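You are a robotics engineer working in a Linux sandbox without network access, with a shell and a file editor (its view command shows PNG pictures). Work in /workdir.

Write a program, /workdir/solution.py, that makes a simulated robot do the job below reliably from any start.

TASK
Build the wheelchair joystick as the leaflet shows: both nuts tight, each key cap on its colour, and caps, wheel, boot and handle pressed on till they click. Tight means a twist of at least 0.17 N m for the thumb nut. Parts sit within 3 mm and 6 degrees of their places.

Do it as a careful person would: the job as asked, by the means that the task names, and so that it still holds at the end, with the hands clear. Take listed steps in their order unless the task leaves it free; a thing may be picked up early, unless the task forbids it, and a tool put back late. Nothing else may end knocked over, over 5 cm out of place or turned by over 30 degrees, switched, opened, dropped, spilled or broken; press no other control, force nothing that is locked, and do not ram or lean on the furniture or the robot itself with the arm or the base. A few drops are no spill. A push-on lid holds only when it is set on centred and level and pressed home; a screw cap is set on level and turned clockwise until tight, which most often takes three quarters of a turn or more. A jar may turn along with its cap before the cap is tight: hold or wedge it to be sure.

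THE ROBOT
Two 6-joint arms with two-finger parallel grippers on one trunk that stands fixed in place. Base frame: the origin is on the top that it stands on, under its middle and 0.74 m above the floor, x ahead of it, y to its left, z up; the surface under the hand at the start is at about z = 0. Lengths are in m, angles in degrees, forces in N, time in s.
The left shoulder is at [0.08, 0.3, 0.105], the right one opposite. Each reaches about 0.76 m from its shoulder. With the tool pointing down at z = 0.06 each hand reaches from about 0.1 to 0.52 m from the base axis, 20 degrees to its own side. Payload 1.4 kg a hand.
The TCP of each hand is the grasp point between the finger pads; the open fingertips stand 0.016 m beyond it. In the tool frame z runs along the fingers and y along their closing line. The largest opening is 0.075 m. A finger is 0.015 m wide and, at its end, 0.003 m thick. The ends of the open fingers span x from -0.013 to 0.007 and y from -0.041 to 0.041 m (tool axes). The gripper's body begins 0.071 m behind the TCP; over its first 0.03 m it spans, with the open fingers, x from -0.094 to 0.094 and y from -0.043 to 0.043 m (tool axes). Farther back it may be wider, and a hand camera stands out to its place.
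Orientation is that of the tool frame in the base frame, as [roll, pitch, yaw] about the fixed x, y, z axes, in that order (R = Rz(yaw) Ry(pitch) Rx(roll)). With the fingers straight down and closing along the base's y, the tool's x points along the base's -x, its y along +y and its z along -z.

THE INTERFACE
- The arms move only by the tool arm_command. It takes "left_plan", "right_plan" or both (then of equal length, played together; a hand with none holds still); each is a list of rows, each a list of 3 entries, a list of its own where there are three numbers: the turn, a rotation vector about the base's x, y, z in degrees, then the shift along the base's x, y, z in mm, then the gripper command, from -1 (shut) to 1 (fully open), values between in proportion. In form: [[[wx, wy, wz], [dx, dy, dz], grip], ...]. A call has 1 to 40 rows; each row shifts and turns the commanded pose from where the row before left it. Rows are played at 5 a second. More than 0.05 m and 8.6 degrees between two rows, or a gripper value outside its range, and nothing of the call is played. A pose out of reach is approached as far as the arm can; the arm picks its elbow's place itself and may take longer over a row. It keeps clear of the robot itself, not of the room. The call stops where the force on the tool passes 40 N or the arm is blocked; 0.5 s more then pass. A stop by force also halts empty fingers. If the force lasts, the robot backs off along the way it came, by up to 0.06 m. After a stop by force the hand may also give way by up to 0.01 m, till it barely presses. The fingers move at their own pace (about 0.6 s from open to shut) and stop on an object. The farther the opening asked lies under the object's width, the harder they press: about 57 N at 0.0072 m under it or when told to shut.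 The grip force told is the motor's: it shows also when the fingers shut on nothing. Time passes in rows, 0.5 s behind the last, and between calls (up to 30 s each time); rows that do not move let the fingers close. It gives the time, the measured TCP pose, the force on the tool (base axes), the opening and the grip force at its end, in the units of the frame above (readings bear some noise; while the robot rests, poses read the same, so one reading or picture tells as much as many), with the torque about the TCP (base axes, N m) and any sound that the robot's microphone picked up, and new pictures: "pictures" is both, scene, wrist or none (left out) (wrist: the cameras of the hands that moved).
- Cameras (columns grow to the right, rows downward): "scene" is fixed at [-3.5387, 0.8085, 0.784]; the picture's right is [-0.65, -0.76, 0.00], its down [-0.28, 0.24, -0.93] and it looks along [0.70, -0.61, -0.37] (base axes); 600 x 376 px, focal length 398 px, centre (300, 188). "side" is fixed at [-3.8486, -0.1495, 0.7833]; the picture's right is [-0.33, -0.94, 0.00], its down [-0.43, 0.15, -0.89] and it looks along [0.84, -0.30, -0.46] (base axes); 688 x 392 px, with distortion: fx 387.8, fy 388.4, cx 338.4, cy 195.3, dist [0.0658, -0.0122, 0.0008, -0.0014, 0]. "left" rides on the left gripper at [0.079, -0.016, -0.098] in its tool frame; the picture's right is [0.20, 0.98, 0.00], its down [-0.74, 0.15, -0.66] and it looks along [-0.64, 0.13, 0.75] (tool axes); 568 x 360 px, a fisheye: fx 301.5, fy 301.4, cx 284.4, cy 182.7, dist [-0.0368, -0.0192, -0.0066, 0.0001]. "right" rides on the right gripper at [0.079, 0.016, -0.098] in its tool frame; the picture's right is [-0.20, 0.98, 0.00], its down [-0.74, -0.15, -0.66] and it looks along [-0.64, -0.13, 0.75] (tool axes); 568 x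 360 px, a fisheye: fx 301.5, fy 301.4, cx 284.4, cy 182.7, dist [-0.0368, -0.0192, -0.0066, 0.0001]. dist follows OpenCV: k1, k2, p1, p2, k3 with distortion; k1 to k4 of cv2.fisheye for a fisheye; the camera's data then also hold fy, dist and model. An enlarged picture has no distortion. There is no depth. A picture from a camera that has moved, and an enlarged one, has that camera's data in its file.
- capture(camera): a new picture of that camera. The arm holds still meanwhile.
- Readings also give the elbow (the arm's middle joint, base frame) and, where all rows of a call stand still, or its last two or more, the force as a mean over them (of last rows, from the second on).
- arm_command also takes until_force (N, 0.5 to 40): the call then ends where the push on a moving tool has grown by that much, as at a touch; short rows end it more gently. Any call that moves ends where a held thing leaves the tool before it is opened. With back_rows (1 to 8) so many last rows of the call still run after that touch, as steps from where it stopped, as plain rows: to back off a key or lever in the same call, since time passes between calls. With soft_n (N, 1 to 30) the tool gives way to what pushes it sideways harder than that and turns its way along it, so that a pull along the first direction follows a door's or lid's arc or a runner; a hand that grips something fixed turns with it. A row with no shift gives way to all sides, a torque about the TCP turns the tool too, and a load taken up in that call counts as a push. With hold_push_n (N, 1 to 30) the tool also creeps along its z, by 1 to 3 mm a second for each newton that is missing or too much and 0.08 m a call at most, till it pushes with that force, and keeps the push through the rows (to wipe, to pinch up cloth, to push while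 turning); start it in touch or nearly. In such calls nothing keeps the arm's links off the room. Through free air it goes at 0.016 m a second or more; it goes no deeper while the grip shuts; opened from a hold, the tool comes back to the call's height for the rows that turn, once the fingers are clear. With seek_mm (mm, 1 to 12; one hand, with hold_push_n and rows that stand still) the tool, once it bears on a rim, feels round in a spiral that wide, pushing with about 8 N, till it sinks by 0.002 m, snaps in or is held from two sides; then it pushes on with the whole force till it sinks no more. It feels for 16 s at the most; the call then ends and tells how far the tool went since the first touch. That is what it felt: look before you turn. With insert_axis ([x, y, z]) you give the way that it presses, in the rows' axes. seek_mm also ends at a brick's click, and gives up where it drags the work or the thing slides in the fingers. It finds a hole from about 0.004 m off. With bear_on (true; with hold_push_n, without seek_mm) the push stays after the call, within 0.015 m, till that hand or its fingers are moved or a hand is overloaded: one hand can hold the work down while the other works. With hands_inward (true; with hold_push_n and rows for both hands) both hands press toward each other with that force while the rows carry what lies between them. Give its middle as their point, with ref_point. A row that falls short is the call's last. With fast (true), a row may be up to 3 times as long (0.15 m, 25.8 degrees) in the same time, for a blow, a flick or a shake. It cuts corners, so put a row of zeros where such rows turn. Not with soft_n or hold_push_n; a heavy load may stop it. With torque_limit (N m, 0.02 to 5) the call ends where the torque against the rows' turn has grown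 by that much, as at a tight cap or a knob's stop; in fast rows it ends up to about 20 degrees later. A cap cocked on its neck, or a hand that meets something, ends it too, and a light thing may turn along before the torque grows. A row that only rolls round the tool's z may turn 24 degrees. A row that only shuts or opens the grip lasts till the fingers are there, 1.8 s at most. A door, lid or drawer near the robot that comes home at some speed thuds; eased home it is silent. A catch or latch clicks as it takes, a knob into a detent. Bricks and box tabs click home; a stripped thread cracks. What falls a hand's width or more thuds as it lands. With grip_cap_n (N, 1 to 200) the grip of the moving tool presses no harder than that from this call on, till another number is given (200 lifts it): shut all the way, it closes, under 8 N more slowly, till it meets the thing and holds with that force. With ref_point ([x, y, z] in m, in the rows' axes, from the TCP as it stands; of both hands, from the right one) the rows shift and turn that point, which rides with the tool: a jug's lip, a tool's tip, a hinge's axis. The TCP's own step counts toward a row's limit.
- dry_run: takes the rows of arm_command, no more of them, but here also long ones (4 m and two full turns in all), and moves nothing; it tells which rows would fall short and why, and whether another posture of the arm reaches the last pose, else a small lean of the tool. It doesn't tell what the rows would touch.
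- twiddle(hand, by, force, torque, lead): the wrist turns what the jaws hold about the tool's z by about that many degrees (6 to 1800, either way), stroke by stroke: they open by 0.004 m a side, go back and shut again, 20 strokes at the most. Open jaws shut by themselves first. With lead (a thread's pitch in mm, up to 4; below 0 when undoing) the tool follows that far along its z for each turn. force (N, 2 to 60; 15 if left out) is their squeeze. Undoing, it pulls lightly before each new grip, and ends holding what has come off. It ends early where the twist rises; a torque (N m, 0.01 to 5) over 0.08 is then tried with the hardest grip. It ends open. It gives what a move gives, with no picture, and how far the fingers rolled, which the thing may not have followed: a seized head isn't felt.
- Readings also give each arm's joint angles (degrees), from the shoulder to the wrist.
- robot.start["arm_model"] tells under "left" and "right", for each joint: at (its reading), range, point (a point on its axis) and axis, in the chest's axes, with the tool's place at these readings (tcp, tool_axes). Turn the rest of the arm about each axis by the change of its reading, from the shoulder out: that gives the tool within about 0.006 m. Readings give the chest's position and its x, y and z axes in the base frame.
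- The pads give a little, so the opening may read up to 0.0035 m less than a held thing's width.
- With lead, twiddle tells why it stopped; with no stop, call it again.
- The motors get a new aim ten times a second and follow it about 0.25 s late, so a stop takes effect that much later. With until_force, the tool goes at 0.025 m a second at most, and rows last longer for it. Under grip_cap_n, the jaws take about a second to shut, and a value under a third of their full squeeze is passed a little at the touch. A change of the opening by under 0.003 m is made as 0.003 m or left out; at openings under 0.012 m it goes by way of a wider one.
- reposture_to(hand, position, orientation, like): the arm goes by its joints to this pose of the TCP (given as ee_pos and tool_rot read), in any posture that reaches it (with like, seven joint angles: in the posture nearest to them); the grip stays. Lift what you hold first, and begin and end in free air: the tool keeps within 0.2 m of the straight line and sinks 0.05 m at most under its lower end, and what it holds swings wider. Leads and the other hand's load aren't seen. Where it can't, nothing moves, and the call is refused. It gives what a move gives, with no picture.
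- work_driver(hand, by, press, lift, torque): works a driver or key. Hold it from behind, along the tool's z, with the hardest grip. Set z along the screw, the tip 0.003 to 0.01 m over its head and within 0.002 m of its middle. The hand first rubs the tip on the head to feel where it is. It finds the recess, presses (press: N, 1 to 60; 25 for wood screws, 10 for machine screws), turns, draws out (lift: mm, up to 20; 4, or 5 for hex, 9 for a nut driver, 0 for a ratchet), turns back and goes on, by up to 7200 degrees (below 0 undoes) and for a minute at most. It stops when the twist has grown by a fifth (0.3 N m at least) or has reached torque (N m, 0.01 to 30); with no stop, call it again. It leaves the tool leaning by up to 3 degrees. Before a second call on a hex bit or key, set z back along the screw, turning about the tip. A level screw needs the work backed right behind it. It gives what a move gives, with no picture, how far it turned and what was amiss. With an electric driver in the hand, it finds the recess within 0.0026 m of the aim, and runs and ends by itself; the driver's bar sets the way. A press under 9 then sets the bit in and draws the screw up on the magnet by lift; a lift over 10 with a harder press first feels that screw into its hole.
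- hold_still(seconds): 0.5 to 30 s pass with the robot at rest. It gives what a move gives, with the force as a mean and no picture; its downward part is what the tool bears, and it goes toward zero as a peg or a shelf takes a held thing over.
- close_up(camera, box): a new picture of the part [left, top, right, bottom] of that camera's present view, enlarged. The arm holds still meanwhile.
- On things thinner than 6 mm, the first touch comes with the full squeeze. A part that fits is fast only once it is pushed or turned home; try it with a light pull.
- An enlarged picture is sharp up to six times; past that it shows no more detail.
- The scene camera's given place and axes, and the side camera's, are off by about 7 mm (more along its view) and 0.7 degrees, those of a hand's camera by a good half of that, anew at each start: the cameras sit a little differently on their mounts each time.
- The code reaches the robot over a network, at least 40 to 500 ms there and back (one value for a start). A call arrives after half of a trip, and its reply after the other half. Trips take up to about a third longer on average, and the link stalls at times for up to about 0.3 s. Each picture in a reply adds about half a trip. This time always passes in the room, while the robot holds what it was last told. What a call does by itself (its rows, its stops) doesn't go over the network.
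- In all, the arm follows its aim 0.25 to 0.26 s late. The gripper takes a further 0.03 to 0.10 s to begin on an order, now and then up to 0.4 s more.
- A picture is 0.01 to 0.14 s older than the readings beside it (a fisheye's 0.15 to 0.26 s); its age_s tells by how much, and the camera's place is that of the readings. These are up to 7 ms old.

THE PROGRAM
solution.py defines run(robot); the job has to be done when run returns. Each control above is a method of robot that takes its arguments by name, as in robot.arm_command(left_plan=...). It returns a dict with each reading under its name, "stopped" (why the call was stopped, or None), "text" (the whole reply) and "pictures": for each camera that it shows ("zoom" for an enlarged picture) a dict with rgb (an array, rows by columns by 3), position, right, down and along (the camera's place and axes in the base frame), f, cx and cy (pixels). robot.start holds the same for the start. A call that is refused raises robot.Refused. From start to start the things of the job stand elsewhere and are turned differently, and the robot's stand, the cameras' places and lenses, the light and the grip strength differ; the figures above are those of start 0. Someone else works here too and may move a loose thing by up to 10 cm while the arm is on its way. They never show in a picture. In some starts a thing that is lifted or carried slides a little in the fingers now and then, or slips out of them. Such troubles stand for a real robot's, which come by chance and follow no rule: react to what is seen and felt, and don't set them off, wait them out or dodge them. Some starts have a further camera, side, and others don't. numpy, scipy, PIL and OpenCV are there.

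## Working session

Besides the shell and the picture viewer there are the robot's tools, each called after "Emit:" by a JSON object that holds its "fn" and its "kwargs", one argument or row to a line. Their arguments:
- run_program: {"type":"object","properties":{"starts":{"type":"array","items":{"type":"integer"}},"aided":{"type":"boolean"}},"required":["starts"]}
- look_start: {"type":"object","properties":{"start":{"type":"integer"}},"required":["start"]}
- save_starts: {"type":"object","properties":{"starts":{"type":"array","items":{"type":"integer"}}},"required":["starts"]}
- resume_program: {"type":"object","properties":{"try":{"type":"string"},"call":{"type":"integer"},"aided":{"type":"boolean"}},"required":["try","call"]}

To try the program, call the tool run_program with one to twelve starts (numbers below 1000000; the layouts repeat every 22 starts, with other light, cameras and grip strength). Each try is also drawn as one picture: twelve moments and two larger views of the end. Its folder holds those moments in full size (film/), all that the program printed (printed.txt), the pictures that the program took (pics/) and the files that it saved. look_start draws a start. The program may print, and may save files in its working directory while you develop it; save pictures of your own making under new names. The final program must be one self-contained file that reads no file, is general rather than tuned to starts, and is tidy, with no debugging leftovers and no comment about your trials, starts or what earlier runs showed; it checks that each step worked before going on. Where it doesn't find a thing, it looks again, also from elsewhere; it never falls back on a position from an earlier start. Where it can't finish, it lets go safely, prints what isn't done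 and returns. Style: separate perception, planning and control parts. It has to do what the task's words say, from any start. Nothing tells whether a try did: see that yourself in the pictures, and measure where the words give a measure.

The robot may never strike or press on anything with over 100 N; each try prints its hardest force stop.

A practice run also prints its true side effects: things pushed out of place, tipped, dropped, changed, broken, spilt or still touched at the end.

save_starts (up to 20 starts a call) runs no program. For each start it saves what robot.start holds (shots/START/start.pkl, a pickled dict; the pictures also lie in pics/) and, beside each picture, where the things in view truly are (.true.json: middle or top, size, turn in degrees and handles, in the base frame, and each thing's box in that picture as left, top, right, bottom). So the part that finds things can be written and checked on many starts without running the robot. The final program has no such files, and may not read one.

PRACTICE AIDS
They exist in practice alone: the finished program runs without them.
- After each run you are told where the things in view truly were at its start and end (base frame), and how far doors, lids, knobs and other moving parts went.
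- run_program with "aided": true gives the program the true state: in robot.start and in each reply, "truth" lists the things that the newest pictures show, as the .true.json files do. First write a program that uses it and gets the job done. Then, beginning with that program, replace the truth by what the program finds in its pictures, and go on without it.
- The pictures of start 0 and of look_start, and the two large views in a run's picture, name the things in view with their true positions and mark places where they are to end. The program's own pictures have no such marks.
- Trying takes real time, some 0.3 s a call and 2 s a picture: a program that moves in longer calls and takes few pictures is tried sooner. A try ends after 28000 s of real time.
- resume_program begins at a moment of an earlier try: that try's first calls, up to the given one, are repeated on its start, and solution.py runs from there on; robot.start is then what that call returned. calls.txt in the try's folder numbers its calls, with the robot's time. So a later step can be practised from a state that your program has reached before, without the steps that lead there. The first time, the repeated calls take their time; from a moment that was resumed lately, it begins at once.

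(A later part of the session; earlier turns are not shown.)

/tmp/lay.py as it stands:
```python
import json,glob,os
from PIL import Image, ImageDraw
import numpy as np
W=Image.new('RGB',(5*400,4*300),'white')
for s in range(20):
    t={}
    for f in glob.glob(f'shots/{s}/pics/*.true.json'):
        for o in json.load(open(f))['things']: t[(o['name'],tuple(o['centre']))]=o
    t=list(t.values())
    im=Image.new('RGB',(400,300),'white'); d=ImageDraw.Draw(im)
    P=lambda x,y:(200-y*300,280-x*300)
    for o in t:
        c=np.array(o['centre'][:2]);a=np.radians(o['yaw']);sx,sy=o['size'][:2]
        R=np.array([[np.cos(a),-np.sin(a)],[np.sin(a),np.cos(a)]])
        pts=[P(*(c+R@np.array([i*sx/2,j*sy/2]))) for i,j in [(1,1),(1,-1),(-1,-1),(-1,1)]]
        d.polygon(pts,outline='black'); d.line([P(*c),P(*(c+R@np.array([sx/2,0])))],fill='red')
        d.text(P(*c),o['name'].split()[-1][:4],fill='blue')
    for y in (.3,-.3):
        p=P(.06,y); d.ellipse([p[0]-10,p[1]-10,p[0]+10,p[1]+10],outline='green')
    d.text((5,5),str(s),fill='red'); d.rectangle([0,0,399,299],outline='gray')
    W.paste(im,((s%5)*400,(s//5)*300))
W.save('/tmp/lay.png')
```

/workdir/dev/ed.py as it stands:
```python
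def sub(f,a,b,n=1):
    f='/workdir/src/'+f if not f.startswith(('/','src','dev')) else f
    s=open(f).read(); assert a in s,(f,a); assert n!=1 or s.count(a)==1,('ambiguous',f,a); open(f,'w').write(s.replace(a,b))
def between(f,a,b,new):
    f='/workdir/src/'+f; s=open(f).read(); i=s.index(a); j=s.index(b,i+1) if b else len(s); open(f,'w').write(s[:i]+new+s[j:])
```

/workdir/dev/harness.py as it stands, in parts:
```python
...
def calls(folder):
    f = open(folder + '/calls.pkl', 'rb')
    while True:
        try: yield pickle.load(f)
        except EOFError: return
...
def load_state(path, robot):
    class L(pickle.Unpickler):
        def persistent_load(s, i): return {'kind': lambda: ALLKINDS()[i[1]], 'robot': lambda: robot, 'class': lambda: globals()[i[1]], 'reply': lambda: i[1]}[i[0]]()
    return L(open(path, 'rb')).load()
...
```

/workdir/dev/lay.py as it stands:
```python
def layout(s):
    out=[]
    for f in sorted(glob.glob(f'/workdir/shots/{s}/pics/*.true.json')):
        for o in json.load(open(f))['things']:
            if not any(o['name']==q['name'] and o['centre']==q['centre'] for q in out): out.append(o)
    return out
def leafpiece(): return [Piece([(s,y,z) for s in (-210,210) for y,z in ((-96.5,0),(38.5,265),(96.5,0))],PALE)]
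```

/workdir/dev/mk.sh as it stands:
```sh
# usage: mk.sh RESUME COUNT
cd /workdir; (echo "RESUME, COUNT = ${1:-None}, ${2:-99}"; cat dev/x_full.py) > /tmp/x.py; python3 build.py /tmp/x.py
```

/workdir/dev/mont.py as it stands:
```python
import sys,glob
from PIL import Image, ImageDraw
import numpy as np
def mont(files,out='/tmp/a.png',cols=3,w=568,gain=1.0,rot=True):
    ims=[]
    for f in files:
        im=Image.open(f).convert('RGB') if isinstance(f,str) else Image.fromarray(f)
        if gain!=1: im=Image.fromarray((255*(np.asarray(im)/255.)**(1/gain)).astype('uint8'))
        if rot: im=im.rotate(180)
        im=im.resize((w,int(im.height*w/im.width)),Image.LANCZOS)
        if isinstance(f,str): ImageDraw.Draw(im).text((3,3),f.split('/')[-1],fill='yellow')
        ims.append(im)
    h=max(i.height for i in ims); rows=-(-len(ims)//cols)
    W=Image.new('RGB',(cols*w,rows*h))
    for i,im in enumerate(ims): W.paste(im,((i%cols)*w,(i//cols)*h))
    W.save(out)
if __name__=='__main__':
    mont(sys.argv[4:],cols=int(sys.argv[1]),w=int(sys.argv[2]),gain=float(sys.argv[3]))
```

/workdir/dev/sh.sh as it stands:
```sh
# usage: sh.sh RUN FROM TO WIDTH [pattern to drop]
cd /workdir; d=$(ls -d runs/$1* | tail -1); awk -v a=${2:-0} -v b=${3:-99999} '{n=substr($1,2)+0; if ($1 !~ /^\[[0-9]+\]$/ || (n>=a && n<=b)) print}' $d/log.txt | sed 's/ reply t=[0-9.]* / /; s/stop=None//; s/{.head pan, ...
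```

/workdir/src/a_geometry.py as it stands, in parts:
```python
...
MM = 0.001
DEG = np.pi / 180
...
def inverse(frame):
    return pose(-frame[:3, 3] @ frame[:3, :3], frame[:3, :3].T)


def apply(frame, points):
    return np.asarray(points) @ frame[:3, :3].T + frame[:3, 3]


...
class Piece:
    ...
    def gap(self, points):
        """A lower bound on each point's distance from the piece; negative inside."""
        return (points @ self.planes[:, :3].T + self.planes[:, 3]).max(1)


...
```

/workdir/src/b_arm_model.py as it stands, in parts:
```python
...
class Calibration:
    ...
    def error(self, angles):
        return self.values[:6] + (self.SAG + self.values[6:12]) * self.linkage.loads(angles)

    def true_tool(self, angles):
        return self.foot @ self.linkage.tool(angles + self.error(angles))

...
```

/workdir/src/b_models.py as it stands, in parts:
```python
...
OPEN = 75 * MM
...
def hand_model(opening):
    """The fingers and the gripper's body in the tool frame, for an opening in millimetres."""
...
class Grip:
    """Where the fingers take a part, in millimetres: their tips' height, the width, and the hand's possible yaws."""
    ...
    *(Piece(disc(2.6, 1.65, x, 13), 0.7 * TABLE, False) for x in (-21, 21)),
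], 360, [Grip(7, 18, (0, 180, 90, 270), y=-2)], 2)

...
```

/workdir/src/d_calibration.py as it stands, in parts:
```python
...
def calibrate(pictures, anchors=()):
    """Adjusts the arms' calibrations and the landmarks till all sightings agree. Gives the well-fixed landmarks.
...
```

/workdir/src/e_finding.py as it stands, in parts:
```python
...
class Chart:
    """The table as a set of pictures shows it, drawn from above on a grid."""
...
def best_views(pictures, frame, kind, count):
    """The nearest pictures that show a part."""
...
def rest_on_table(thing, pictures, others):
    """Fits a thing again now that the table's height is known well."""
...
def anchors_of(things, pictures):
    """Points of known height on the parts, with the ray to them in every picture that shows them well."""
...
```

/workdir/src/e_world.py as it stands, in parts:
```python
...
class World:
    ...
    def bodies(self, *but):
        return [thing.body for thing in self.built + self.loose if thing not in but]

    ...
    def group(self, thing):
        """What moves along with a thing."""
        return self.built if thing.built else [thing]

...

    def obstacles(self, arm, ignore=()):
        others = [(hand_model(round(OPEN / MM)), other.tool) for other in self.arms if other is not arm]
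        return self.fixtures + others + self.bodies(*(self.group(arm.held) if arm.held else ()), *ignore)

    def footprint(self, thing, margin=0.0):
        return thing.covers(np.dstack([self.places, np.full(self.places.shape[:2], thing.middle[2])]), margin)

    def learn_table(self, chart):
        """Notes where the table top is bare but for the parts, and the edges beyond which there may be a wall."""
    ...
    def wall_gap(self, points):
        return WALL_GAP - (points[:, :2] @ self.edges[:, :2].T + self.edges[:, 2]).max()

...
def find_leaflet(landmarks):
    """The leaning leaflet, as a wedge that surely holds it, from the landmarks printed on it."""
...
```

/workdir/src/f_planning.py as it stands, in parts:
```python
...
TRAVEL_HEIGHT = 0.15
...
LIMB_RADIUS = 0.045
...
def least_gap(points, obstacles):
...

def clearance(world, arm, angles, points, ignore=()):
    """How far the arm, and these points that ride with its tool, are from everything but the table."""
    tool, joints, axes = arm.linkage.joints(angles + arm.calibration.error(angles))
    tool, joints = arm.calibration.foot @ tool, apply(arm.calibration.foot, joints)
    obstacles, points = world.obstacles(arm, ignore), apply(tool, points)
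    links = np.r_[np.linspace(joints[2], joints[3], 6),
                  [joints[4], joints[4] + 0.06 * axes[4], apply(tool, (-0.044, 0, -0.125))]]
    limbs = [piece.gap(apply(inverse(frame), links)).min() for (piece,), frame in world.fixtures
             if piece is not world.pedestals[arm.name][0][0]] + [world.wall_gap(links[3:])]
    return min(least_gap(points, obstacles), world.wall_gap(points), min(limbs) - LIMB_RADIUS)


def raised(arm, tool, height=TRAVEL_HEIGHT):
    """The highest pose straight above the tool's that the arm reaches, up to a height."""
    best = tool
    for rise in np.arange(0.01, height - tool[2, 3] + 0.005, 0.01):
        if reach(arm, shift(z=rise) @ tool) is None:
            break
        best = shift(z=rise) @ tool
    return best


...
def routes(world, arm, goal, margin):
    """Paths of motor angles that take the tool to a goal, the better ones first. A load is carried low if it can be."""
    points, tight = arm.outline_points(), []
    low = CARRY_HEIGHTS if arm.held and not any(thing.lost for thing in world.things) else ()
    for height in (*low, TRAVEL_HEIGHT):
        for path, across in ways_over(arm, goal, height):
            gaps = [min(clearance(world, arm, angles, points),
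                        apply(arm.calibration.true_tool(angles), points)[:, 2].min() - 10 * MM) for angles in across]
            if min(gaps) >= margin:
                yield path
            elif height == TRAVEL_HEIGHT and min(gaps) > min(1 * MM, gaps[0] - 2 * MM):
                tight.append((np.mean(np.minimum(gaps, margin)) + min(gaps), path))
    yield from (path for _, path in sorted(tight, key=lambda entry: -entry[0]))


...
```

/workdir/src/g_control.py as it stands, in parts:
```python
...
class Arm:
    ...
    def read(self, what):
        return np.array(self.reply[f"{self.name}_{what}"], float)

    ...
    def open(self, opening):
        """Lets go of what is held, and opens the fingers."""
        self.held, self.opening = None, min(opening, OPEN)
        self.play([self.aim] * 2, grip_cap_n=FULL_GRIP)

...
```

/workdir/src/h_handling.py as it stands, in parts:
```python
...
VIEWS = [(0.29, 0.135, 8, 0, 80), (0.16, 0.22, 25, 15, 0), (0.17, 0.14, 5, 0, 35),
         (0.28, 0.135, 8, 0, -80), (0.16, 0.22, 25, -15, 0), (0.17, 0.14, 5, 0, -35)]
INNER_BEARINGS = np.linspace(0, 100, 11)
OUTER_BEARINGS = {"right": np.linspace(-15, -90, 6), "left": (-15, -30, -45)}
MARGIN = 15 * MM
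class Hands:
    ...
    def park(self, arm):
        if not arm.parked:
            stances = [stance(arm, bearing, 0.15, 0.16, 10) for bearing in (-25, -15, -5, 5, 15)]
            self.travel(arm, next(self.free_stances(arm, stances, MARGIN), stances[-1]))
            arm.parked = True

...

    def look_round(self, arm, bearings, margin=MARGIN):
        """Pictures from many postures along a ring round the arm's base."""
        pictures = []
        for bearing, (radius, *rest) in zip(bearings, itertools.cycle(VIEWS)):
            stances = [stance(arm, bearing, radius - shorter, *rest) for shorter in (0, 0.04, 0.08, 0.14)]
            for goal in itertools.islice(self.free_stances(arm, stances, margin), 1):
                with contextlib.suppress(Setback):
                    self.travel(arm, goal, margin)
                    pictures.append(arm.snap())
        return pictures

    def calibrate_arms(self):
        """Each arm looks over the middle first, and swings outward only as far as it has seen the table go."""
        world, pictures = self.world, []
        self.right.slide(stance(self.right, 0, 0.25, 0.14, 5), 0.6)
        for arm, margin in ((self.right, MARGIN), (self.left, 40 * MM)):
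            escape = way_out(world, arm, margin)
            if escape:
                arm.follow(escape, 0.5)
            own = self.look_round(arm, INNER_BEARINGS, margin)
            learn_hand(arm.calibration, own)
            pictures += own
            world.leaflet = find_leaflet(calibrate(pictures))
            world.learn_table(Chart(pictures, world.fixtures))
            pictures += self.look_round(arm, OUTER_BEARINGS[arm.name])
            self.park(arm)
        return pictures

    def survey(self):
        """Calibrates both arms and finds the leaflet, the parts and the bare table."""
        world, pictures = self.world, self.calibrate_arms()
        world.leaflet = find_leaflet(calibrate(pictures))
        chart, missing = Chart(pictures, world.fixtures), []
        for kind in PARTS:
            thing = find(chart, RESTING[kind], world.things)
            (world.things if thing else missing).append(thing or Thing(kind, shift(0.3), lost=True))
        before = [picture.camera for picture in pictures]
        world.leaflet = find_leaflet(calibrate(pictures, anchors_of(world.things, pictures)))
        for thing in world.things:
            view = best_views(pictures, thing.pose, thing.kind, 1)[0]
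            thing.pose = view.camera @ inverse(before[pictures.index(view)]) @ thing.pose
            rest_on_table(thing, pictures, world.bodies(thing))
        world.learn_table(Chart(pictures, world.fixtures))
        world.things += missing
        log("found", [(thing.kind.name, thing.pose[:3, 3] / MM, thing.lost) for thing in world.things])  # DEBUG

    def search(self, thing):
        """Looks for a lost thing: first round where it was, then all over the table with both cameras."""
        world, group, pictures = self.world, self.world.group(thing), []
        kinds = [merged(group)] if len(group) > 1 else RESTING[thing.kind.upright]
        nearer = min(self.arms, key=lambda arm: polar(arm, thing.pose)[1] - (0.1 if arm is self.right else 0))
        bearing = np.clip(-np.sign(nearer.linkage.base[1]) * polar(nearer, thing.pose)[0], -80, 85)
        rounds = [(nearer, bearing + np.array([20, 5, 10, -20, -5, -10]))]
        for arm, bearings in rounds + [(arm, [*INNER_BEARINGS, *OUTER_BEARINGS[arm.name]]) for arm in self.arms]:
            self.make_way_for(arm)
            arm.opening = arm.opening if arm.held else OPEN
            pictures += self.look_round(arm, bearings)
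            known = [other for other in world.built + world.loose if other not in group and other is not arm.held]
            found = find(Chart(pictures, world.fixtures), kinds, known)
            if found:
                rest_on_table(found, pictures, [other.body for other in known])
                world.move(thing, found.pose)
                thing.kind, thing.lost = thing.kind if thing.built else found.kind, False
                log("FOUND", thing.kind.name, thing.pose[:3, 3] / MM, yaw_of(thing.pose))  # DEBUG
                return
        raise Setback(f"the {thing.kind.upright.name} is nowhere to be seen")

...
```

```bash
cd /workdir && sh dev/sh.sh 029_start6 0 165 170 "dry|z=1[3-9][0-9]|z=2[0-9][0-9]" | grep -v "candidate [^c]" | head -130
```

```text
[34] fingers [-6. -0.61 0.66] 0.787
[58] TRUTH joystick case [170. -270. 28.] yaw 28.000 tilt 0 moved [-203. -135. 0.]
[58] TRUTH stick unit [175. -142. 43.] yaw -64.000 tilt 0 moved [-172. -94. 0.]
[58] TRUTH joystick cover [72. 47. 10.] yaw -90.000 tilt 0 moved [-80. -15. 0.]
[58] TRUTH thumb nut [611. -174. 7.] yaw -139.000 tilt 0 moved [1. -10. 0.]
[58] TRUTH rubber boot [96. -359. 13.] yaw 110.000 tilt 0 moved [-165. -111. 0.]
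[58] TRUTH stick handle [228. -290. 14.] yaw -61.000 tilt 81 moved [-213. -127. 0.]
[58] TRUTH joystick leaflet [283. -86. 134.] yaw -62.000 tilt 0 moved [-203. -164. 1.]
[61] TRUTH joystick cover [70. 47. 10.] yaw -89.000 tilt 0 moved [-2. 0. 0.]
[61] TRUTH joystick leaflet [456. 84. 133.] yaw 1.000 tilt 0 moved [173. 170. -1.]
[62] TRUTH circuit board [96. -83. 10.] yaw -38.000 tilt 0 moved [-2. -2. 0.]
[64] TRUTH joystick leaflet [454. 83. 133.] yaw 2.000 tilt 0 moved [-2. -1. 0.]
[65] fingers [-3.21 2.23 3.2 ] 0.796
[67] candidate cover [365. -125. 0.] 0.473 0.142 476.105 -0.779
[67] candidate cover [300. -190. 0.] 0.404 0.129 408.144 -0.416
[67] candidate cover [185. -20. 0.] 0.390 0.199 698.134 -3.074
[67] candidate cover [110. -240. 0.] 0.368 0.027 53.547 2.491
[67] candidate cover [140. 60. 0.] 0.355 0.518 1826.889 -2.826
[67] candidate cover [135. 10. 0.] 0.314 0.045 156.186 -0.401
[67] candidate case [360. -130. 0.] 0.723 0.542 1540.853 -7.429
[67] candidate case [295. -190. 0.] 0.423 0.180 451.831 -5.887
[67] candidate case [105. -255. 0.] 0.396 0.079 138.226 -0.990
[67] candidate case [270. 425. 0.] 0.394 0.106 74.382 -0.377
[67] candidate circuit board [90. -75. 0.] 0.839 0.851 1306.868 -2.091
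[67] found [('case', array([364.2 , -129.98, -0.53]), False), ('circuit board', array([88.9 , -77.82, -0.38]), False), ('stick unit', array([337.31, -42.72, 0.59]), False
[67] STATE state_67.pkl
[85] candidate cover [65. 50. 0.] 0.548 0.778 1310.663 -1.506
[85] FOUND cover [60.15 49.69 -0.54] -88.728
[86] TAKE case [364.2 -129.98 -0.53] right 0 0 75.000
[88] right z=87.7 lag=[0.26 -0.31 0.13 -0.36 -0.38 1.25] F=[-0.2 1. 1.6] Tz=[-0.01 -0.02 0.01] w=75 gf=0.0 
[89] look case [0.03 -0.05 0. 0. 0. 0. ] 0.000 0.000 0.000 z -0.527
[89] SETBACK the case is not where it was
[108] candidate case [185. -265. 0.] 0.386 0.743 1148.513 -1.445
[108] candidate case [120. 210. 0.] 0.259 0.165 225.659 -0.239
[108] FOUND case [162.21 -266.83 -1.26] -151.374
[109] TAKE case [162.21 -266.83 -1.26] right 180 -15 75.000
[111] right z=87.3 lag=[0.42 -0.23 0.06 0.87 2.21 0.51] F=[0.1 0.8 0.8] Tz=[0.02 0.01 0.01] w=75 gf=0.1 
[112] look case [-0.13 -0.02 0.1 -1.01 -0.46 0.69] 0.785 0.706 319.759 z -0.567
[113] right z=79.2 lag=[0.25 0. -0.11 0.25 2.46 0.25] F=[0.9 -0.5 0.7] Tz=[0.02 0. 0.03] w=75 gf=0.1 
[114] TRUTH stick handle [227. -291. 15.] yaw -60.000 tilt 87 moved [-1. -1. 1.]
[114] right z=43.2 lag=[-0.25 0.44 -0.32 -0.65 1.1 8.04] F=[0.1 1.6 5.1] Tz=[-0.17 -0.01 0.01] w=75 gf=0.1 
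[115] TRUTH stick handle [226. -292. 15.] yaw -60.000 tilt 88 moved [-1. -1. 0.]
[115] right z=41.4 lag=[-1.16 0.2 -0.06 -0.66 -0.43 21.19] F=[3.4 5.9 17.7] Tz=[-0.61 -0.14 0.12] w=75 gf=0.1 
[115] miss [0.21 1.83 -12.97] 1.844
[115] SETBACK something keeps the fingers from the case
[116] TRUTH stick handle [232. -297. 14.] yaw -65.000 tilt 79 moved [6. -5. -1.]
[116] right z=78.2 lag=[-0.31 0.28 -0.06 0.64 0.35 -2.17] F=[-0.2 -0.6 -0.4] Tz=[-0.01 -0.01 0.03] w=75 gf=0.1 
[117] TAKE case [161.21 -267.28 -0.57] right 180 -15 75.000
[119] right z=87.7 lag=[-0.02 -0.24 -0.14 0.61 0.39 0.31] F=[-0.7 -0.2 -0.2] Tz=[-0.03 0. 0. ] w=75 gf=0.0 
[120] look case [0.07 0.03 0.12 0.02 0.77 -0.1 ] 0.938 0.699 379.995 z -0.667
[121] right z=79.1 lag=[-0.05 -0.27 -0.33 0.91 0.42 0.05] F=[1.1 -1.1 0.2] Tz=[0.02 -0.03 0. ] w=75 gf=0.2 
[122] right z=36.3 lag=[-0.07 -0.13 -0.24 1.42 1.15 1.05] F=[0.3 0.2 -0.1] Tz=[-0.02 -0.04 -0.04] w=75 gf=0.0 
[123] TRUTH stick handle [231. -298. 15.] yaw -57.000 tilt 86 moved [-1. -1. 1.]
[123] right z=29.2 lag=[0. 0.06 -0.38 -0.39 1.7 1.9 ] F=[-0.3 -0.2 1. ] Tz=[-0.05 -0.01 -0.03] w=75 gf=0.1 
[123] miss [1.94 -0.54 -0.88] 2.008
[124] right z=28.8 lag=[-0.03 0.12 -0.62 -1.93 1.8 2.38] F=[-1.3 0.1 -0.2] Tz=[-0.01 0. -0.09] w=75 gf=0.0 
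[124] miss [1.64 -0.06 -0.5 ] 1.641
[125] TRUTH stick handle [233. -298. 14.] yaw -62.000 tilt 82 moved [2. 0. -1.]
[125] right z=28.0 lag=[-0.12 0.49 -0.58 -2.4 1.89 2.08] F=[-1.8 -0.2 0.2] Tz=[0.01 0.07 -0.02] w=75 gf=0.0 
[125] miss [0.6 -0.03 0.25] 0.599
[126] TRUTH joystick case [171. -271. 28.] yaw 28.000 tilt 0 moved [1. -1. 0.]
[126] TRUTH stick handle [233. -298. 14.] yaw -64.000 tilt 80 moved [0. 0. 0.]
[126] right z=27.6 lag=[-0.11 0.27 -0.36 -1. 1.99 1.68] F=[-0.3 0.5 -1.4] Tz=[-0.07 0.13 0.02] w=56 gf=60.1 
[127] in hand case firm [0.07 0.29 0.36 1.58 0.28 -0.52] 0.709 slid [0.01 0.29 0.36 1.78 0.33 -0.62] 0.714
[128] TRUTH joystick case [190. -267. 41.] yaw 29.000 tilt 6 moved [19. 4. 13.]
[128] right z=46.7 lag=[0.78 -2.87 0.43 13.75 5.02 -7. ] F=[0.4 -0.8 -2.9] Tz=[0.12 -0.19 0.09] w=56 gf=60.2 
[128] PUT case [270.34 -147.28 0. ] -4.000
[129] TRUTH joystick case [190. -267. 42.] yaw 29.000 tilt 6 moved [0. 0. 1.]
[130] TRUTH joystick case [278. -128. 127.] yaw 151.000 tilt 23 moved [88. 139. 85.]
[131] TRUTH joystick case [274. -153. 45.] yaw 175.000 tilt 7 moved [-4. -25. -82.]
[131] right z=50.5 lag=[-0.07 1.81 -0.26 -4.71 -1.15 -2.8 ] F=[-0.2 -0.2 -0.5] Tz=[-0.02 0.18 0.01] w=56 gf=59.7 
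[132] in hand case firm [-0.05 -0.2 -0.25 -0.94 -0.33 -0.43] 0.572 slid [0.04 -4.51 -0.02 -3.06 -0.04 3.71] 0.860
[133] TRUTH joystick case [287. -147. 51.] yaw 176.000 tilt 1 moved [13. 6. 6.]
[133] TRUTH stick unit [187. -138. 43.] yaw -64.000 tilt 0 moved [12. 4. 0.]
[133] right z=50.4 lag=[0.64 -0.77 -0.2 2.8 2.98 12.55] F=[-2.1 -0.8 9.3] Tz=[-0.11 0.59 0.05] w=56 gf=60.2 
[134] TRUTH joystick case [295. -146. 40.] yaw 176.000 tilt 8 moved [8. 1. -11.]
[134] TRUTH stick unit [193. -137. 45.] yaw -64.000 tilt 7 moved [6. 1. 2.]
[134] right z=42.8 lag=[1.28 -5.68 -0.52 15.62 8.52 28.41] F=[-3. -1.2 18.1] Tz=[-0.19 0.79 0.05] w=56 gf=60.0 
[134] miss [-15.33 -5.93 -18.68] 16.940
[134] SETBACK something lies under the case
[135] TRUTH joystick case [264. -158. 57.] yaw 175.000 tilt 15 moved [-31. -12. 17.]
[135] TRUTH stick unit [167. -139. 43.] yaw -63.000 tilt 0 moved [-26. -2. -2.]
[135] right z=70.1 lag=[-1.18 0.9 -0.07 -2.17 -3.03 -5.65] F=[1.2 -0.1 -2.3] Tz=[-0.01 0. 0.03] w=56 gf=59.7 
[135] PUT case [270.34 -147.28 0. ] -4.000
[136] TRUTH joystick case [264. -157. 57.] yaw 175.000 tilt 15 moved [0. 1. 0.]
[136] TRUTH stick unit [166. -139. 43.] yaw -63.000 tilt 0 moved [-1. 0. 0.]
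[137] TRUTH joystick case [282. -150. 47.] yaw 175.000 tilt 13 moved [18. 7. -10.]
[137] TRUTH stick unit [166. -138. 43.] yaw -63.000 tilt 0 moved [0. 1. 0.]
[137] right z=57.8 lag=[0.36 -0.54 -0.44 1.71 1.82 4.31] F=[-1.8 -0.6 1.5] Tz=[-0.08 -0.15 -0.04] w=56 gf=59.8 
[138] in hand case firm [-0.15 -0.36 -0.95 -1.53 -0.76 -1.38] 0.438 slid [0.01 -12.9 -0.07 -9.3 -0.08 8.08] 0.881
[139] TRUTH joystick case [291. -145. 67.] yaw 175.000 tilt 5 moved [9. 5. 20.]
[139] TRUTH stick unit [169. -136. 44.] yaw -64.000 tilt 4 moved [3. 2. 1.]
[139] right z=59.2 lag=[2.64 -4.95 -0.91 11.08 9.01 28.53] F=[-0.8 -3. 17.4] Tz=[0.11 1.46 0.25] w=56 gf=59.8 
[140] TRUTH joystick case [279. -152. 28.] yaw 176.000 tilt 0 moved [-12. -7. -39.]
[140] TRUTH stick unit [190. -133. 42.] yaw -92.000 tilt 42 moved [21. 3. -2.]
[140] right z=24.4 lag=[2.28 -5.19 -1.03 9.55 9.03 24.91] F=[-7.9 -4.1 18.8] Tz=[0.43 0.68 0.35] w=56 gf=59.9 
[140] miss [1.36 0.84 3.49] 1.865
[141] TRUTH stick unit [191. -133. 42.] yaw -92.000 tilt 43 moved [1. 0. 0.]
[141] right z=20.3 lag=[1.81 -5.15 -0.66 8.95 6.43 20.71] F=[0.3 0.3 1.1] Tz=[-0.03 -0.04 -0.01] w=74 gf=0.0 stop=stopped in row 1 (right hand): the force on the tool pas
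[142] right z=73.6 lag=[-0.37 1.09 0.23 -1.73 0.07 -5.8 ] F=[-0.7 0.2 -1.1] Tz=[0. -0.01 0. ] w=74 gf=0.1 {'stops so far': '1, the hardest at 40 N'}
[143] look case [0.02 -0.08 0.24 1.01 0.04 -1.05] 0.852 0.503 381.461 z -1.047
[144] TAKE case [269.99 -148.09 -1.05] right 0 0 75.000
[147] right z=84.5 lag=[-0.02 -1.29 0.28 -3.28 1.28 -1.18] F=[0.8 0.5 0.5] Tz=[0.01 0. -0.03] w=74 gf=0.1 {'stops so far': '1, the hardest at 40 N'}
[148] look case [0. 0.09 -0.04 0.23 1.22 0.11] 0.812 0.780 439.819 z -0.934
[149] right z=75.6 lag=[-0.73 -0.81 0.47 -4.38 0.42 -3.65] F=[-0.4 0.4 -0.9] Tz=[0. -0.03 -0.02] w=74 gf=0.0 {'stops so far': '1, the hardest at 40 N'}
[150] right z=36.1 lag=[-0.12 -1.47 0.29 -1.49 1.88 -1.57] F=[0.5 0.1 1.1] Tz=[0.04 -0.01 -0.01] w=74 gf=0.1 {'stops so far': '1, the hardest at 40 N'}
[151] right z=26.5 lag=[-0.2 -0.97 0.32 -2.04 1.18 -2.23] F=[-0.7 -0.5 0.8] Tz=[0.02 0. 0.01] w=74 gf=0.1 {'stops so far': '1, the hardest at 40 N'}
[151] miss [0.71 0.72 0.6 ] 1.015
[152] right z=26.2 lag=[-0.1 -1.09 0.22 -2.28 0.5 -3.11] F=[-0.3 0. 0. ] Tz=[0.01 0.01 0.02] w=74 gf=0.0 {'stops so far': '1, the hardest at 40 N'}
[152] miss [0.29 0.69 0.91] 0.752
[153] right z=26.1 lag=[-0.1 -1.09 0.22 -1.98 0.6 -3.21] F=[-0.4 -0.4 1.3] Tz=[-0.07 -0.04 -0.02] w=56 gf=60.1 {'stops so far': '1, the hardest at 40 N'}
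[154] in hand case firm [0.01 0.27 0.15 -0.06 0.08 0.26] 0.835 slid [-0. 0.28 0.16 -0.08 0.08 0.26] 0.844
[155] TRUTH joystick case [281. -153. 50.] yaw 175.000 tilt 0 moved [2. -1. 22.]
[155] TRUTH stick unit [156. -132. 43.] yaw -92.000 tilt 0 moved [-35. 1. 1.]
[155] right z=48.8 lag=[-0.58 -0.85 0.31 -1.51 0.41 -8.47] F=[1.1 0.3 -2.9] Tz=[0.02 -0.01 0.01] w=56 gf=59.9 {'stops so far': '1, the hardest at 40 N'}
[155] PUT case [254.05 -515.61 0. ] -38.000
[157] TRUTH joystick case [258. -520. 48.] yaw 142.000 tilt 2 moved [-23. -367. -2.]
[157] right z=46.2 lag=[-0.82 -0.75 0.3 -2.45 1.38 -6.04] F=[-0.2 -0.2 -0.8] Tz=[-0.02 0.02 0.01] w=56 gf=60.4 {'stops so far': '1, the hardest at 40 N'}
[158] in hand case firm [-0.03 0.07 0.03 0.06 0.04 -0.1 ] 0.851 slid [-0.04 0.07 0.03 0.06 0.05 -0.11] 0.860
[159] TRUTH joystick case [260. -521. 35.] yaw 142.000 tilt 0 moved [2. -1. -13.]
[159] right z=33.0 lag=[-0.83 -0.67 0.38 -2.38 1.33 -7.3 ] F=[0.1 -0.8 -1.4] Tz=[-0.01 -0.01 0.01] w=56 gf=60.0 {'stops so far': '1, the hardest at 40 N'}
[160] TRUTH joystick case [261. -523. 29.] yaw 142.000 tilt 1 moved [1. -2. -6.]
[160] right z=27.7 lag=[-0.96 -0.75 0.45 -1.14 -0.03 -6.01] F=[-0.3 -0.3 -1.3] Tz=[0.01 0.01 0.02] w=56 gf=60.0 {'stops so far': '1, the hardest at 40 N'}
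[160] miss [-1.18 1.37 -1.22] 1.869
[161] TRUTH joystick case [260. -522. 29.] yaw 142.000 tilt 1 moved [-1. 1. 0.]
[161] right z=27.2 lag=[-1.1 -0.92 0.52 -0.48 -0.74 -5.24] F=[2.2 -0.1 0.3] Tz=[0.11 0.07 -0.01] w=56 gf=60.1 {'stops so far': '1, the hardest at 40 N'}
[161] miss [-0.66 0.71 -0.7 ] 1.025
[162] TRUTH joystick case [260. -522. 28.] yaw 142.000 tilt 0 moved [0. 0. -1.]
[162] right z=27.2 lag=[-0.89 -0.96 0.52 -0.98 -0.14 -5.24] F=[0.6 -0.1 -0.6] Tz=[-0.03 0. 0. ] w=74 gf=0.0 {'stops so far': '1, the hardest at 40 N'}
[163] right z=85.2 lag=[-0.49 -0.61 0.52 -2.3 1.04 -6.27] F=[0.1 0.9 0. ] Tz=[-0.01 -0.03 0. ] w=74 gf=0.1 {'stops so far': '1, the hardest at 40 N'}
```

```bash
cd /workdir && cat > /tmp/q.py <<'E'
exec(open('/workdir/dev/env.py').read())
ims=[]
for i,(n,k,r) in enumerate(calls('runs/029_start6')):
    if 33<i<68:
        if n=='arm_command':
            h=[x for x in k if 'plan' in x][0][:-5]
            lf=[(t['centre'],t['yaw']) for t in r.get('truth',[]) if 'leaflet' in t['name']]
            print(i,h,len(k[h+'_plan']),np.array(r[h+'_ee_pos'])*1000,r[h+'_joint angles'],r[h+'_force'],lf)
        if n=='capture' and i>44: ims.append(list(r['pictures'].values())[0]['rgb'])
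    if i>68: break
mont(ims,cols=3,w=568)
job=load_state('runs/029_start6/state_67.pkl',None)
print(job.world.leaflet[0][1], job.world.leaflet[0][0][0].points)
E
python3 /tmp/q.py
```

```text
36 right 40 [ 342.2 -386.1  139.3] [-24.2, -1.9, 0.0, 103.3, 68.3, 91.5, 71.4] [-0.3, -0.4, -0.2] [([0.486, 0.078, 0.133], -45.0)]
37 right 2 [ 342.1 -386.1  139.2] [-24.2, -1.9, 0.0, 103.3, 68.3, 91.5, 71.4] [0.7, 0.5, -0.4] [([0.486, 0.078, 0.133], -45.0)]
40 right 17 [ 196.  -389.   221.8] [-48.2, -29.7, 0.0, 104.5, 83.7, 71.0, -17.0] [0.4, 0.5, 0.3] [([0.486, 0.078, 0.133], -45.0)]
43 right 15 [ 178.3 -429.6  143.6] [-52.1, -19.1, 0.0, 115.3, 76.7, 92.5, 28.2] [-1.0, 0.0, 0.4] [([0.486, 0.078, 0.133], -45.0)]
46 right 22 [ 156.5 -482.1  141.6] [-46.7, -20.9, 0.0, 118.8, 72.5, 95.0, -66.1] [-0.2, -0.9, 0.9] [([0.486, 0.078, 0.133], -45.0)]
49 right 22 [  96.7 -461.8  225.6] [-56.7, -29.6, 0.0, 104.7, 83.7, 115.1, 18.2] [0.5, 0.5, -0.5] [([0.486, 0.078, 0.133], -45.0)]
52 right 12 [  52.  -435.7  144.1] [-80.5, -28.1, 0.0, 120.9, 80.2, 94.0, -25.2] [1.1, -0.8, 0.4] [([0.486, 0.078, 0.133], -45.0)]
55 right 12 [ 196.5 -373.2  163.5] [-25.0, -25.9, 0.0, 114.8, 79.3, 93.1, 0.5] [-0.2, -0.8, -0.9] [([0.486, 0.078, 0.133], -45.0)]
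56 left 12 [250.  356.2 179.2] [-20.2, -30.2, 0.0, 115.5, 67.9, 80.9, -18.0] [1.2, 0.1, 0.1] [([0.486, 0.078, 0.133], -45.0)]
58 left 28 [178.1 169.7 149.2] [57.1, -18.8, 0.0, 114.3, 77.5, 93.6, -24.4] [0.7, -0.8, 5.0] [([0.283, -0.086, 0.134], -62.0)]
61 left 22 [214.   47.9 158.1] [51.5, -3.4, 0.0, 100.7, 69.7, 91.4, 68.1] [-1.0, 0.0, 12.4] [([0.456, 0.084, 0.133], 1.0)]
64 left 17 [ 90.3 130.8 144. ] [72.2, -18.6, 0.0, 115.3, 77.8, 89.1, 27.3] [0.7, -1.4, -0.9] [([0.454, 0.083, 0.133], 2.0)]
67 left 13 [208.3 260.8 162.8] [14.8, -25.3, 0.0, 114.5, 80.0, 89.9, -0.1] [0.2, -1.0, 0.7] [([0.454, 0.083, 0.133], 2.0)]
[[ 0.71  0.7   0.    0.21]
 [-0.7   0.71  0.    0.21]
 [ 0.    0.    1.    0.  ]
 [ 0.    0.    0.    1.  ]] [[ 0.06 -0.    0.  ]
 [ 0.06  0.13  0.27]
 [ 0.06  0.2   0.  ]
 [ 0.5  -0.    0.  ]
 [ 0.5   0.13  0.27]
 [ 0.5   0.2   0.  ]]
```

View /tmp/a.png

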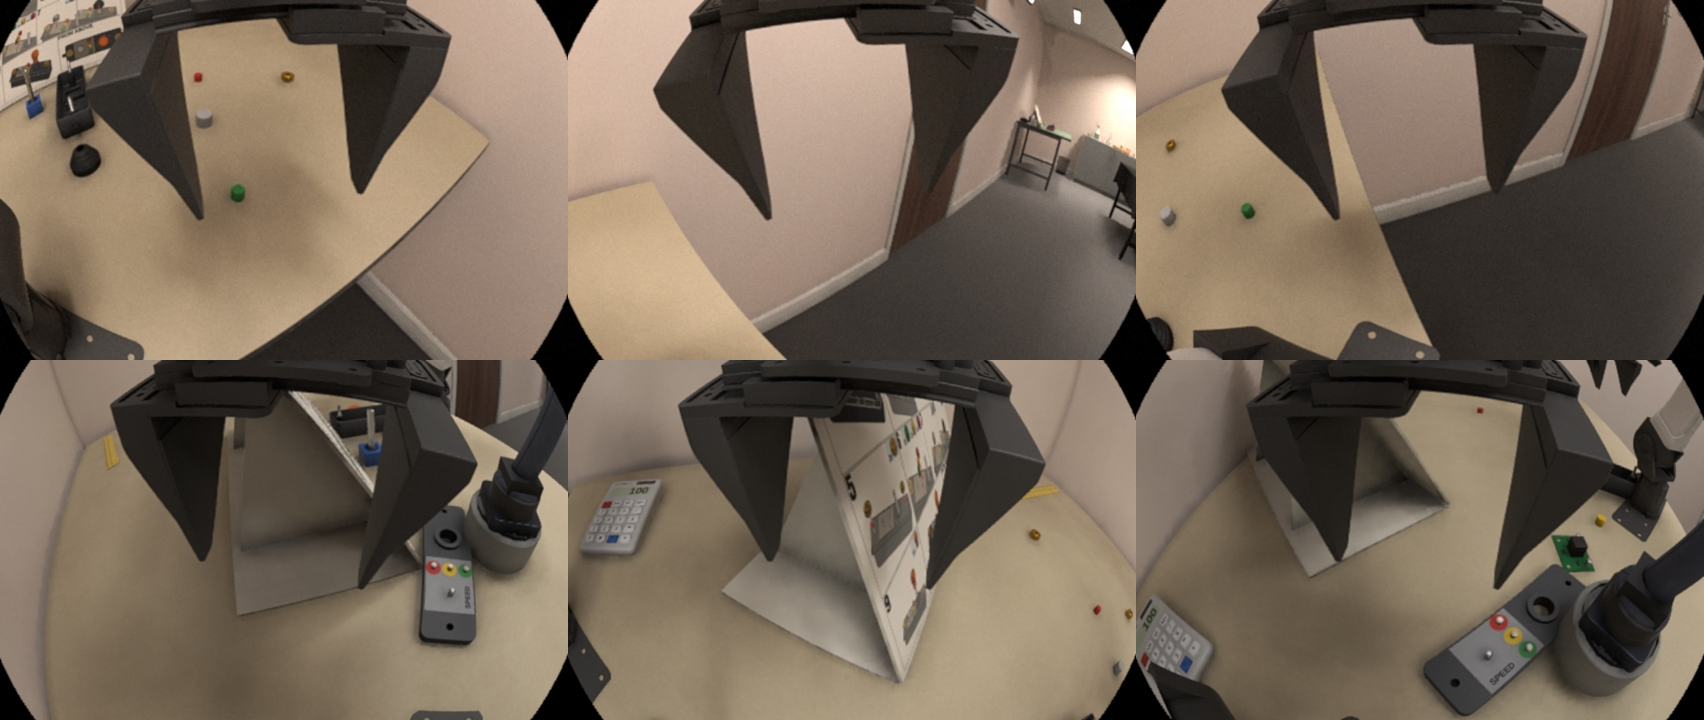

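```bash
cd /workdir && cat dev/t_tab.py | head -30; cat > /tmp/q.py <<'E'
exec(open('/workdir/dev/env.py').read())
for f in sorted(glob.glob('runs/027*/state_*.pkl')+glob.glob('runs/010*/state_*.pkl'))+['runs/029_start3/state_75.pkl']:
    try: job=load_state(f,None)
    except Exception as e: print(f,e); continue
    for a in (job.right,job.left):
        c=a.calibration
        print(f.split('/')[1][4:],a.name[0],'off',c.values[:6]/DEG,'sag',((c.SAG+c.values[6:12])/DEG)[1:5],'foot',c.values[12:]/U)
E
python3 /tmp/q.py
```

```text
exec(open('/workdir/dev/env.py').read()); exec(open('/workdir/dev/lay.py').read())
def recorded(d):
    j=load_state(glob.glob(f'{d}/state_*.pkl')[0],None); P=[]
    for n,k,r in calls(d):
        if n=='capture':
            p=Picture(r['pictures'][k['camera']]); a=getattr(j,k['camera']); p.calibration=a.calibration; a.calibration.place(p); p.opening=OPEN; weigh_light(p); P.append(p)
    for a in j.arms: learn_table_colour(a.calibration,[p for p in P if p.calibration is a.calibration])
    return j,P
if __name__=='__main__':
  ims=[]
  for d in sorted(glob.glob('runs/027_*')):
    j,P=recorded(d); w=j.world; w.first_places=[]
    t=time.time(); ch=Chart(P,w.fixtures); w.learn_table(ch); t=time.time()-t
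    print(d,round(t,1)); find(ch,[WHEEL],[t for t in w.things if t.kind is not WHEEL])
    im=np.dstack([w.bare.astype('uint8')*200]*3).copy()
    out=(w.places@w.edges[:,:2].T+w.edges[:,2]).max(-1)>0; im[out,0]=255
    im=im[::-1,::-1].copy(); cv2.putText(im,d[5:],(5,20),0,0.7,(0,255,0),2); ims.append(im)
  mont(ims,cols=3,w=500,rot=False)
start0 r off [-1.76  0.22  0.08  2.48  1.72  1.34] sag [0.04 0.14 0.56 1.53] foot [-0.01 -0.96 -0.05  0.08 -1.01 -2.7 ]
start0 l off [-0.61  0.14 -0.18 -0.26 -1.63 -0.89] sag [0.03 0.14 0.41 1.44] foot [ 0.19 -1.08  0.05 -0.08  1.01 -2.48]
start17 r off [-1.06  0.25 -0.37  2.48  1.59  2.65] sag [0.03 0.11 0.52 1.4 ] foot [-0.14 -0.67  0.02  0.07  0.43 -2.99]
start17 l off [-1.02  0.44  0.05 -0.04  1.06  5.26] sag [0.03 0.15 0.47 1.58] foot [-0.38 -1.21 -0.02 -0.07 -0.43 -0.93]
start7 r off [-1.37  0.73 -0.51 -2.55  4.91  2.19] sag [0.01 0.17 0.61 1.11] foot [-0.43 -1.76 -0.04  0.04 -0.68 -6.61]
start7 l off [-0.19 -0.23 -0.72 -2.37  0.89 -0.67] sag [0.05 0.17 0.19 1.5 ] foot [-0.13 -1.52  0.03 -0.04  0.68 -3.28]
start9 r off [ 0.03  0.35 -0.73  0.81 -0.43 -0.3 ] sag [0.06 0.15 0.46 1.36] foot [ 0.13 -1.07  0.08  0.    1.81 -0.64]
start9 l off [-0.61  0.47 -0.39 -0.23  1.94  4.52] sag [0.06 0.16 0.64 1.27] foot [-0.23 -1.45 -0.08 -0.   -1.81  0.24]
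start1 r off [-0.25  0.74 -0.41  2.35 -2.1  -1.18] sag [0.01 0.15 0.44 1.34] foot [ 0.07 -1.42 -0.    0.02 -0.12 -4.04]
start1 l off [-0.58  0.35 -0.73  0.25 -1.73 -0.61] sag [0.05 0.14 0.51 1.52] foot [ 0.15 -1.02  0.   -0.02  0.12 -3.21]
start12 r off [-0.55  0.52 -0.68  3.58 -3.55 -0.66] sag [-0.02  0.14  0.59  0.96] foot [-0.19 -0.88  0.06  0.07  1.27 -5.05]
start12 l off [-2.05  0.93 -1.25 -0.8   0.96  1.66] sag [0.02 0.15 0.17 1.47] foot [-0.22 -1.38 -0.07 -0.07 -1.27 -2.48]
start14 r off [-0.49  1.15 -1.19  4.85 -1.89 -2.73] sag [-0.01  0.15  0.58  1.44] foot [-0.19 -1.04  0.04  0.04  0.99 -6.88]
start14 l off [-1.17  0.64 -1.04  1.66  0.4   0.37] sag [0.02 0.16 0.42 1.69] foot [-0.03 -1.23 -0.05 -0.04 -0.99 -3.95]
start15 r off [-0.29  0.15 -0.15  1.82  1.26  0.45] sag [0.02 0.16 0.39 1.55] foot [ 0.12 -0.85 -0.07  0.   -1.68 -2.16]
start15 l off [ 0.05 -0.   -0.58  2.07 -1.16 -3.7 ] sag [0.03 0.13 0.47 1.48] foot [ 0.34 -0.35  0.07 -0.    1.68 -3.5 ]
start16 r off [ 0.11  0.32 -0.4   2.24 -1.36 -1.35] sag [0.03 0.16 0.37 1.63] foot [-0.07 -0.85 -0.01 -0.01 -0.14 -3.11]
start16 l off [ 0.07 -0.18 -1.07  2.3  -1.55  0.57] sag [0.09 0.09 0.52 1.67] foot [-0.06 -0.26  0.    0.01  0.14 -4.28]
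start18 r off [-0.98  0.55 -1.16 -1.89 -0.49 -3.52] sag [0.01 0.16 0.45 1.04] foot [ 0.16 -0.8   0.    0.06  0.1  -0.93]
start18 l off [-0.9   0.23 -0.84 -4.64 -1.26 -1.55] sag [0.03 0.15 0.41 0.89] foot [ 0.36 -0.54 -0.   -0.06 -0.1  -0.19]
start2 r off [-1.5   0.64 -0.6   5.11  1.23 -0.18] sag [0.01 0.13 0.41 1.45] foot [-0.18 -0.69 -0.03  0.1  -0.63 -5.89]
start2 l off [-1.55 -0.31 -0.82  1.64  1.05 -1.66] sag [0.05 0.12 0.38 1.43] foot [-0.07 -0.7   0.02 -0.1   0.63 -5.75]
start3 r off [ 0.58  0.28 -0.74 -0.25  1.08  0.41] sag [0.03 0.15 0.28 1.36] foot [-0.11 -0.83 -0.   -0.09  0.13 -2.22]
start3 l off [ 1.7   0.42 -0.58  2.28 -2.21  2.11] sag [0.05 0.13 0.58 1.69] foot [-0.05 -1.21  0.    0.09 -0.13 -3.56]
start4 r off [-1.15  0.67 -1.09  3.62 -1.15  1.37] sag [0.02 0.14 0.47 1.62] foot [-0.07 -0.9   0.06  0.11  1.4  -4.75]
start4 l off [-1.83  0.77 -1.52  0.69  2.02  2.45] sag [0.04 0.12 0.29 1.57] foot [-0.33 -1.12 -0.06 -0.11 -1.4  -3.37]
start6 r off [-0.81  0.46 -0.39  0.94  3.05 -0.44] sag [0.04 0.16 0.68 1.39] foot [-0.11 -0.99  0.03  0.05  0.67 -1.55]
start6 l off [-0.96  0.8  -0.37  0.73  3.47  1.99] sag [0.04 0.13 0.62 1.34] foot [-0.13 -1.63 -0.03 -0.05 -0.67 -2.55]
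start3 r off [ 0.61  0.18 -0.55 -0.38  1.1   0.39] sag [0.04 0.13 0.4  1.25] foot [-0.07 -0.77 -0.01 -0.06 -0.09 -1.59]
start3 l off [ 1.21 -0.08  0.05  1.88 -1.82  1.64] sag [-0.01  0.15  0.65  0.96] foot [ 0.1  -0.68  0.01  0.06  0.09 -0.81]
```

```bash
cd /workdir && cp -r src src_bak5 && python3 - <<'E'
exec(open('dev/ed.py').read())
# clearance by class
between('f_planning.py','def clearance(','def raised(','''def gaps(world, arm, angles, points, ignore=()):
    """How far the arm, and these points that ride with its tool, are from the parts, the fixtures and the walls."""
    tool, joints, axes = arm.linkage.joints(angles + arm.calibration.error(angles))
    tool, joints = arm.calibration.foot @ tool, apply(arm.calibration.foot, joints)
    points = apply(tool, points)
    links = np.r_[np.linspace(joints[2], joints[3], 6),
                  [joints[4], joints[4] + 0.06 * axes[4], apply(tool, (-0.044, 0, -0.125))]]
    limbs = min(piece.gap(apply(inverse(frame), links)).min() for (piece,), frame in world.fixtures
                if piece is not world.pedestals[arm.name][0][0])
    return (least_gap(points, world.obstacles(arm, ignore)),
            min(least_gap(points, world.fixtures), limbs - LIMB_RADIUS),
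            min(world.wall_gap(points), world.wall_gap(links[3:]) - LIMB_RADIUS))


def clearance(world, arm, angles, points, ignore=()):
    return min(gaps(world, arm, angles, points, ignore))


''')
between('f_planning.py','            gaps = [min(clearance(','    yield from (path','''            room = np.array([(*gaps(world, arm, angles, points),
                              apply(arm.calibration.true_tool(angles), points)[:, 2].min() - 10 * MM)
                             for angles in across])
            if room.min() >= margin:
                yield path
            elif height == TRAVEL_HEIGHT and np.all(room.min(0) > np.minimum(1 * MM, room[0] - 2 * MM)):
                tight.append((np.minimum(room.min(1), margin).mean() + room.min(), path))
''')
between('e_world.py','    def obstacles(','    def footprint(','''    def obstacles(self, arm, ignore=()):
        """The parts that an arm may meet, and the other hand; that is parked before this one moves."""
        others = [(hand_model(round(OPEN / MM)), other.tool) for other in self.arms if other is not arm and other.parked]
        return others + self.bodies(*(self.group(arm.held) if arm.held else ()), *ignore)

''')
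sub('b_models.py',"[Grip(7, 18, (0, 180, 90, 270), y=-2)], 2)","[Grip(7, 18, (0, 180), y=-2), Grip(12.5, 18, (90, 270), y=-2)], 2)")
sub('h_handling.py','''INNER_BEARINGS =''','''FAR_VIEWS = [(0.42, 0.115, 15, 0, 40), (0.37, 0.115, 0, 0, -80), (0.46, 0.12, 28, 0, 85), (0.42, 0.115, 15, 0, -95)]
FAR_BEARINGS = np.linspace(10, 80, 8)
INNER_BEARINGS =''')
sub('h_handling.py','def look_round(self, arm, bearings, margin=MARGIN):','def look_round(self, arm, bearings, views=VIEWS, margin=MARGIN):')
sub('h_handling.py','itertools.cycle(VIEWS)','itertools.cycle(views)')
sub('h_handling.py','INNER_BEARINGS, margin)','INNER_BEARINGS, VIEWS, margin)')
sub('h_handling.py','''            world.learn_table(Chart(pictures, world.fixtures))
            pictures += self.look_round(arm, OUTER_BEARINGS[arm.name])
''','''            self.park(arm)
        world.learn_table(Chart(pictures, world.fixtures))
        for arm in self.arms:
            pictures += self.look_round(arm, OUTER_BEARINGS[arm.name])
''')
sub('h_handling.py','''        before = [picture.camera for picture in pictures]
        world.leaflet = find_leaflet(calibrate(pictures, anchors_of(world.things, pictures)))
        for thing in world.things:
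            view = best_views(pictures, thing.pose, thing.kind, 1)[0]
            thing.pose = view.camera @ inverse(before[pictures.index(view)]) @ thing.pose
            rest_on_table(thing, pictures, world.bodies(thing))
''','''        self.refine(pictures)
        for arm in self.arms:
            pictures += self.look_round(arm, FAR_BEARINGS, FAR_VIEWS)
            self.park(arm)
        self.refine(pictures)
''')
sub('h_handling.py','''    def search(self, thing):''','''    def refine(self, pictures):
        """Calibrates again with the parts as marks of known height, and fits the parts anew."""
        world, before = self.world, [picture.camera for picture in pictures]
        world.leaflet = find_leaflet(calibrate(pictures, anchors_of(world.things, pictures)))
        for thing in world.things:
            for view in best_views(pictures, thing.pose, thing.kind, 1):
                thing.pose = view.camera @ inverse(before[pictures.index(view)]) @ thing.pose
            rest_on_table(thing, pictures, world.bodies(thing))

    def search(self, thing):''')
E
sh dev/mk.sh None 0; grep -n "leave" dev/x_full.py
```

```text
25:    job.leave()
```

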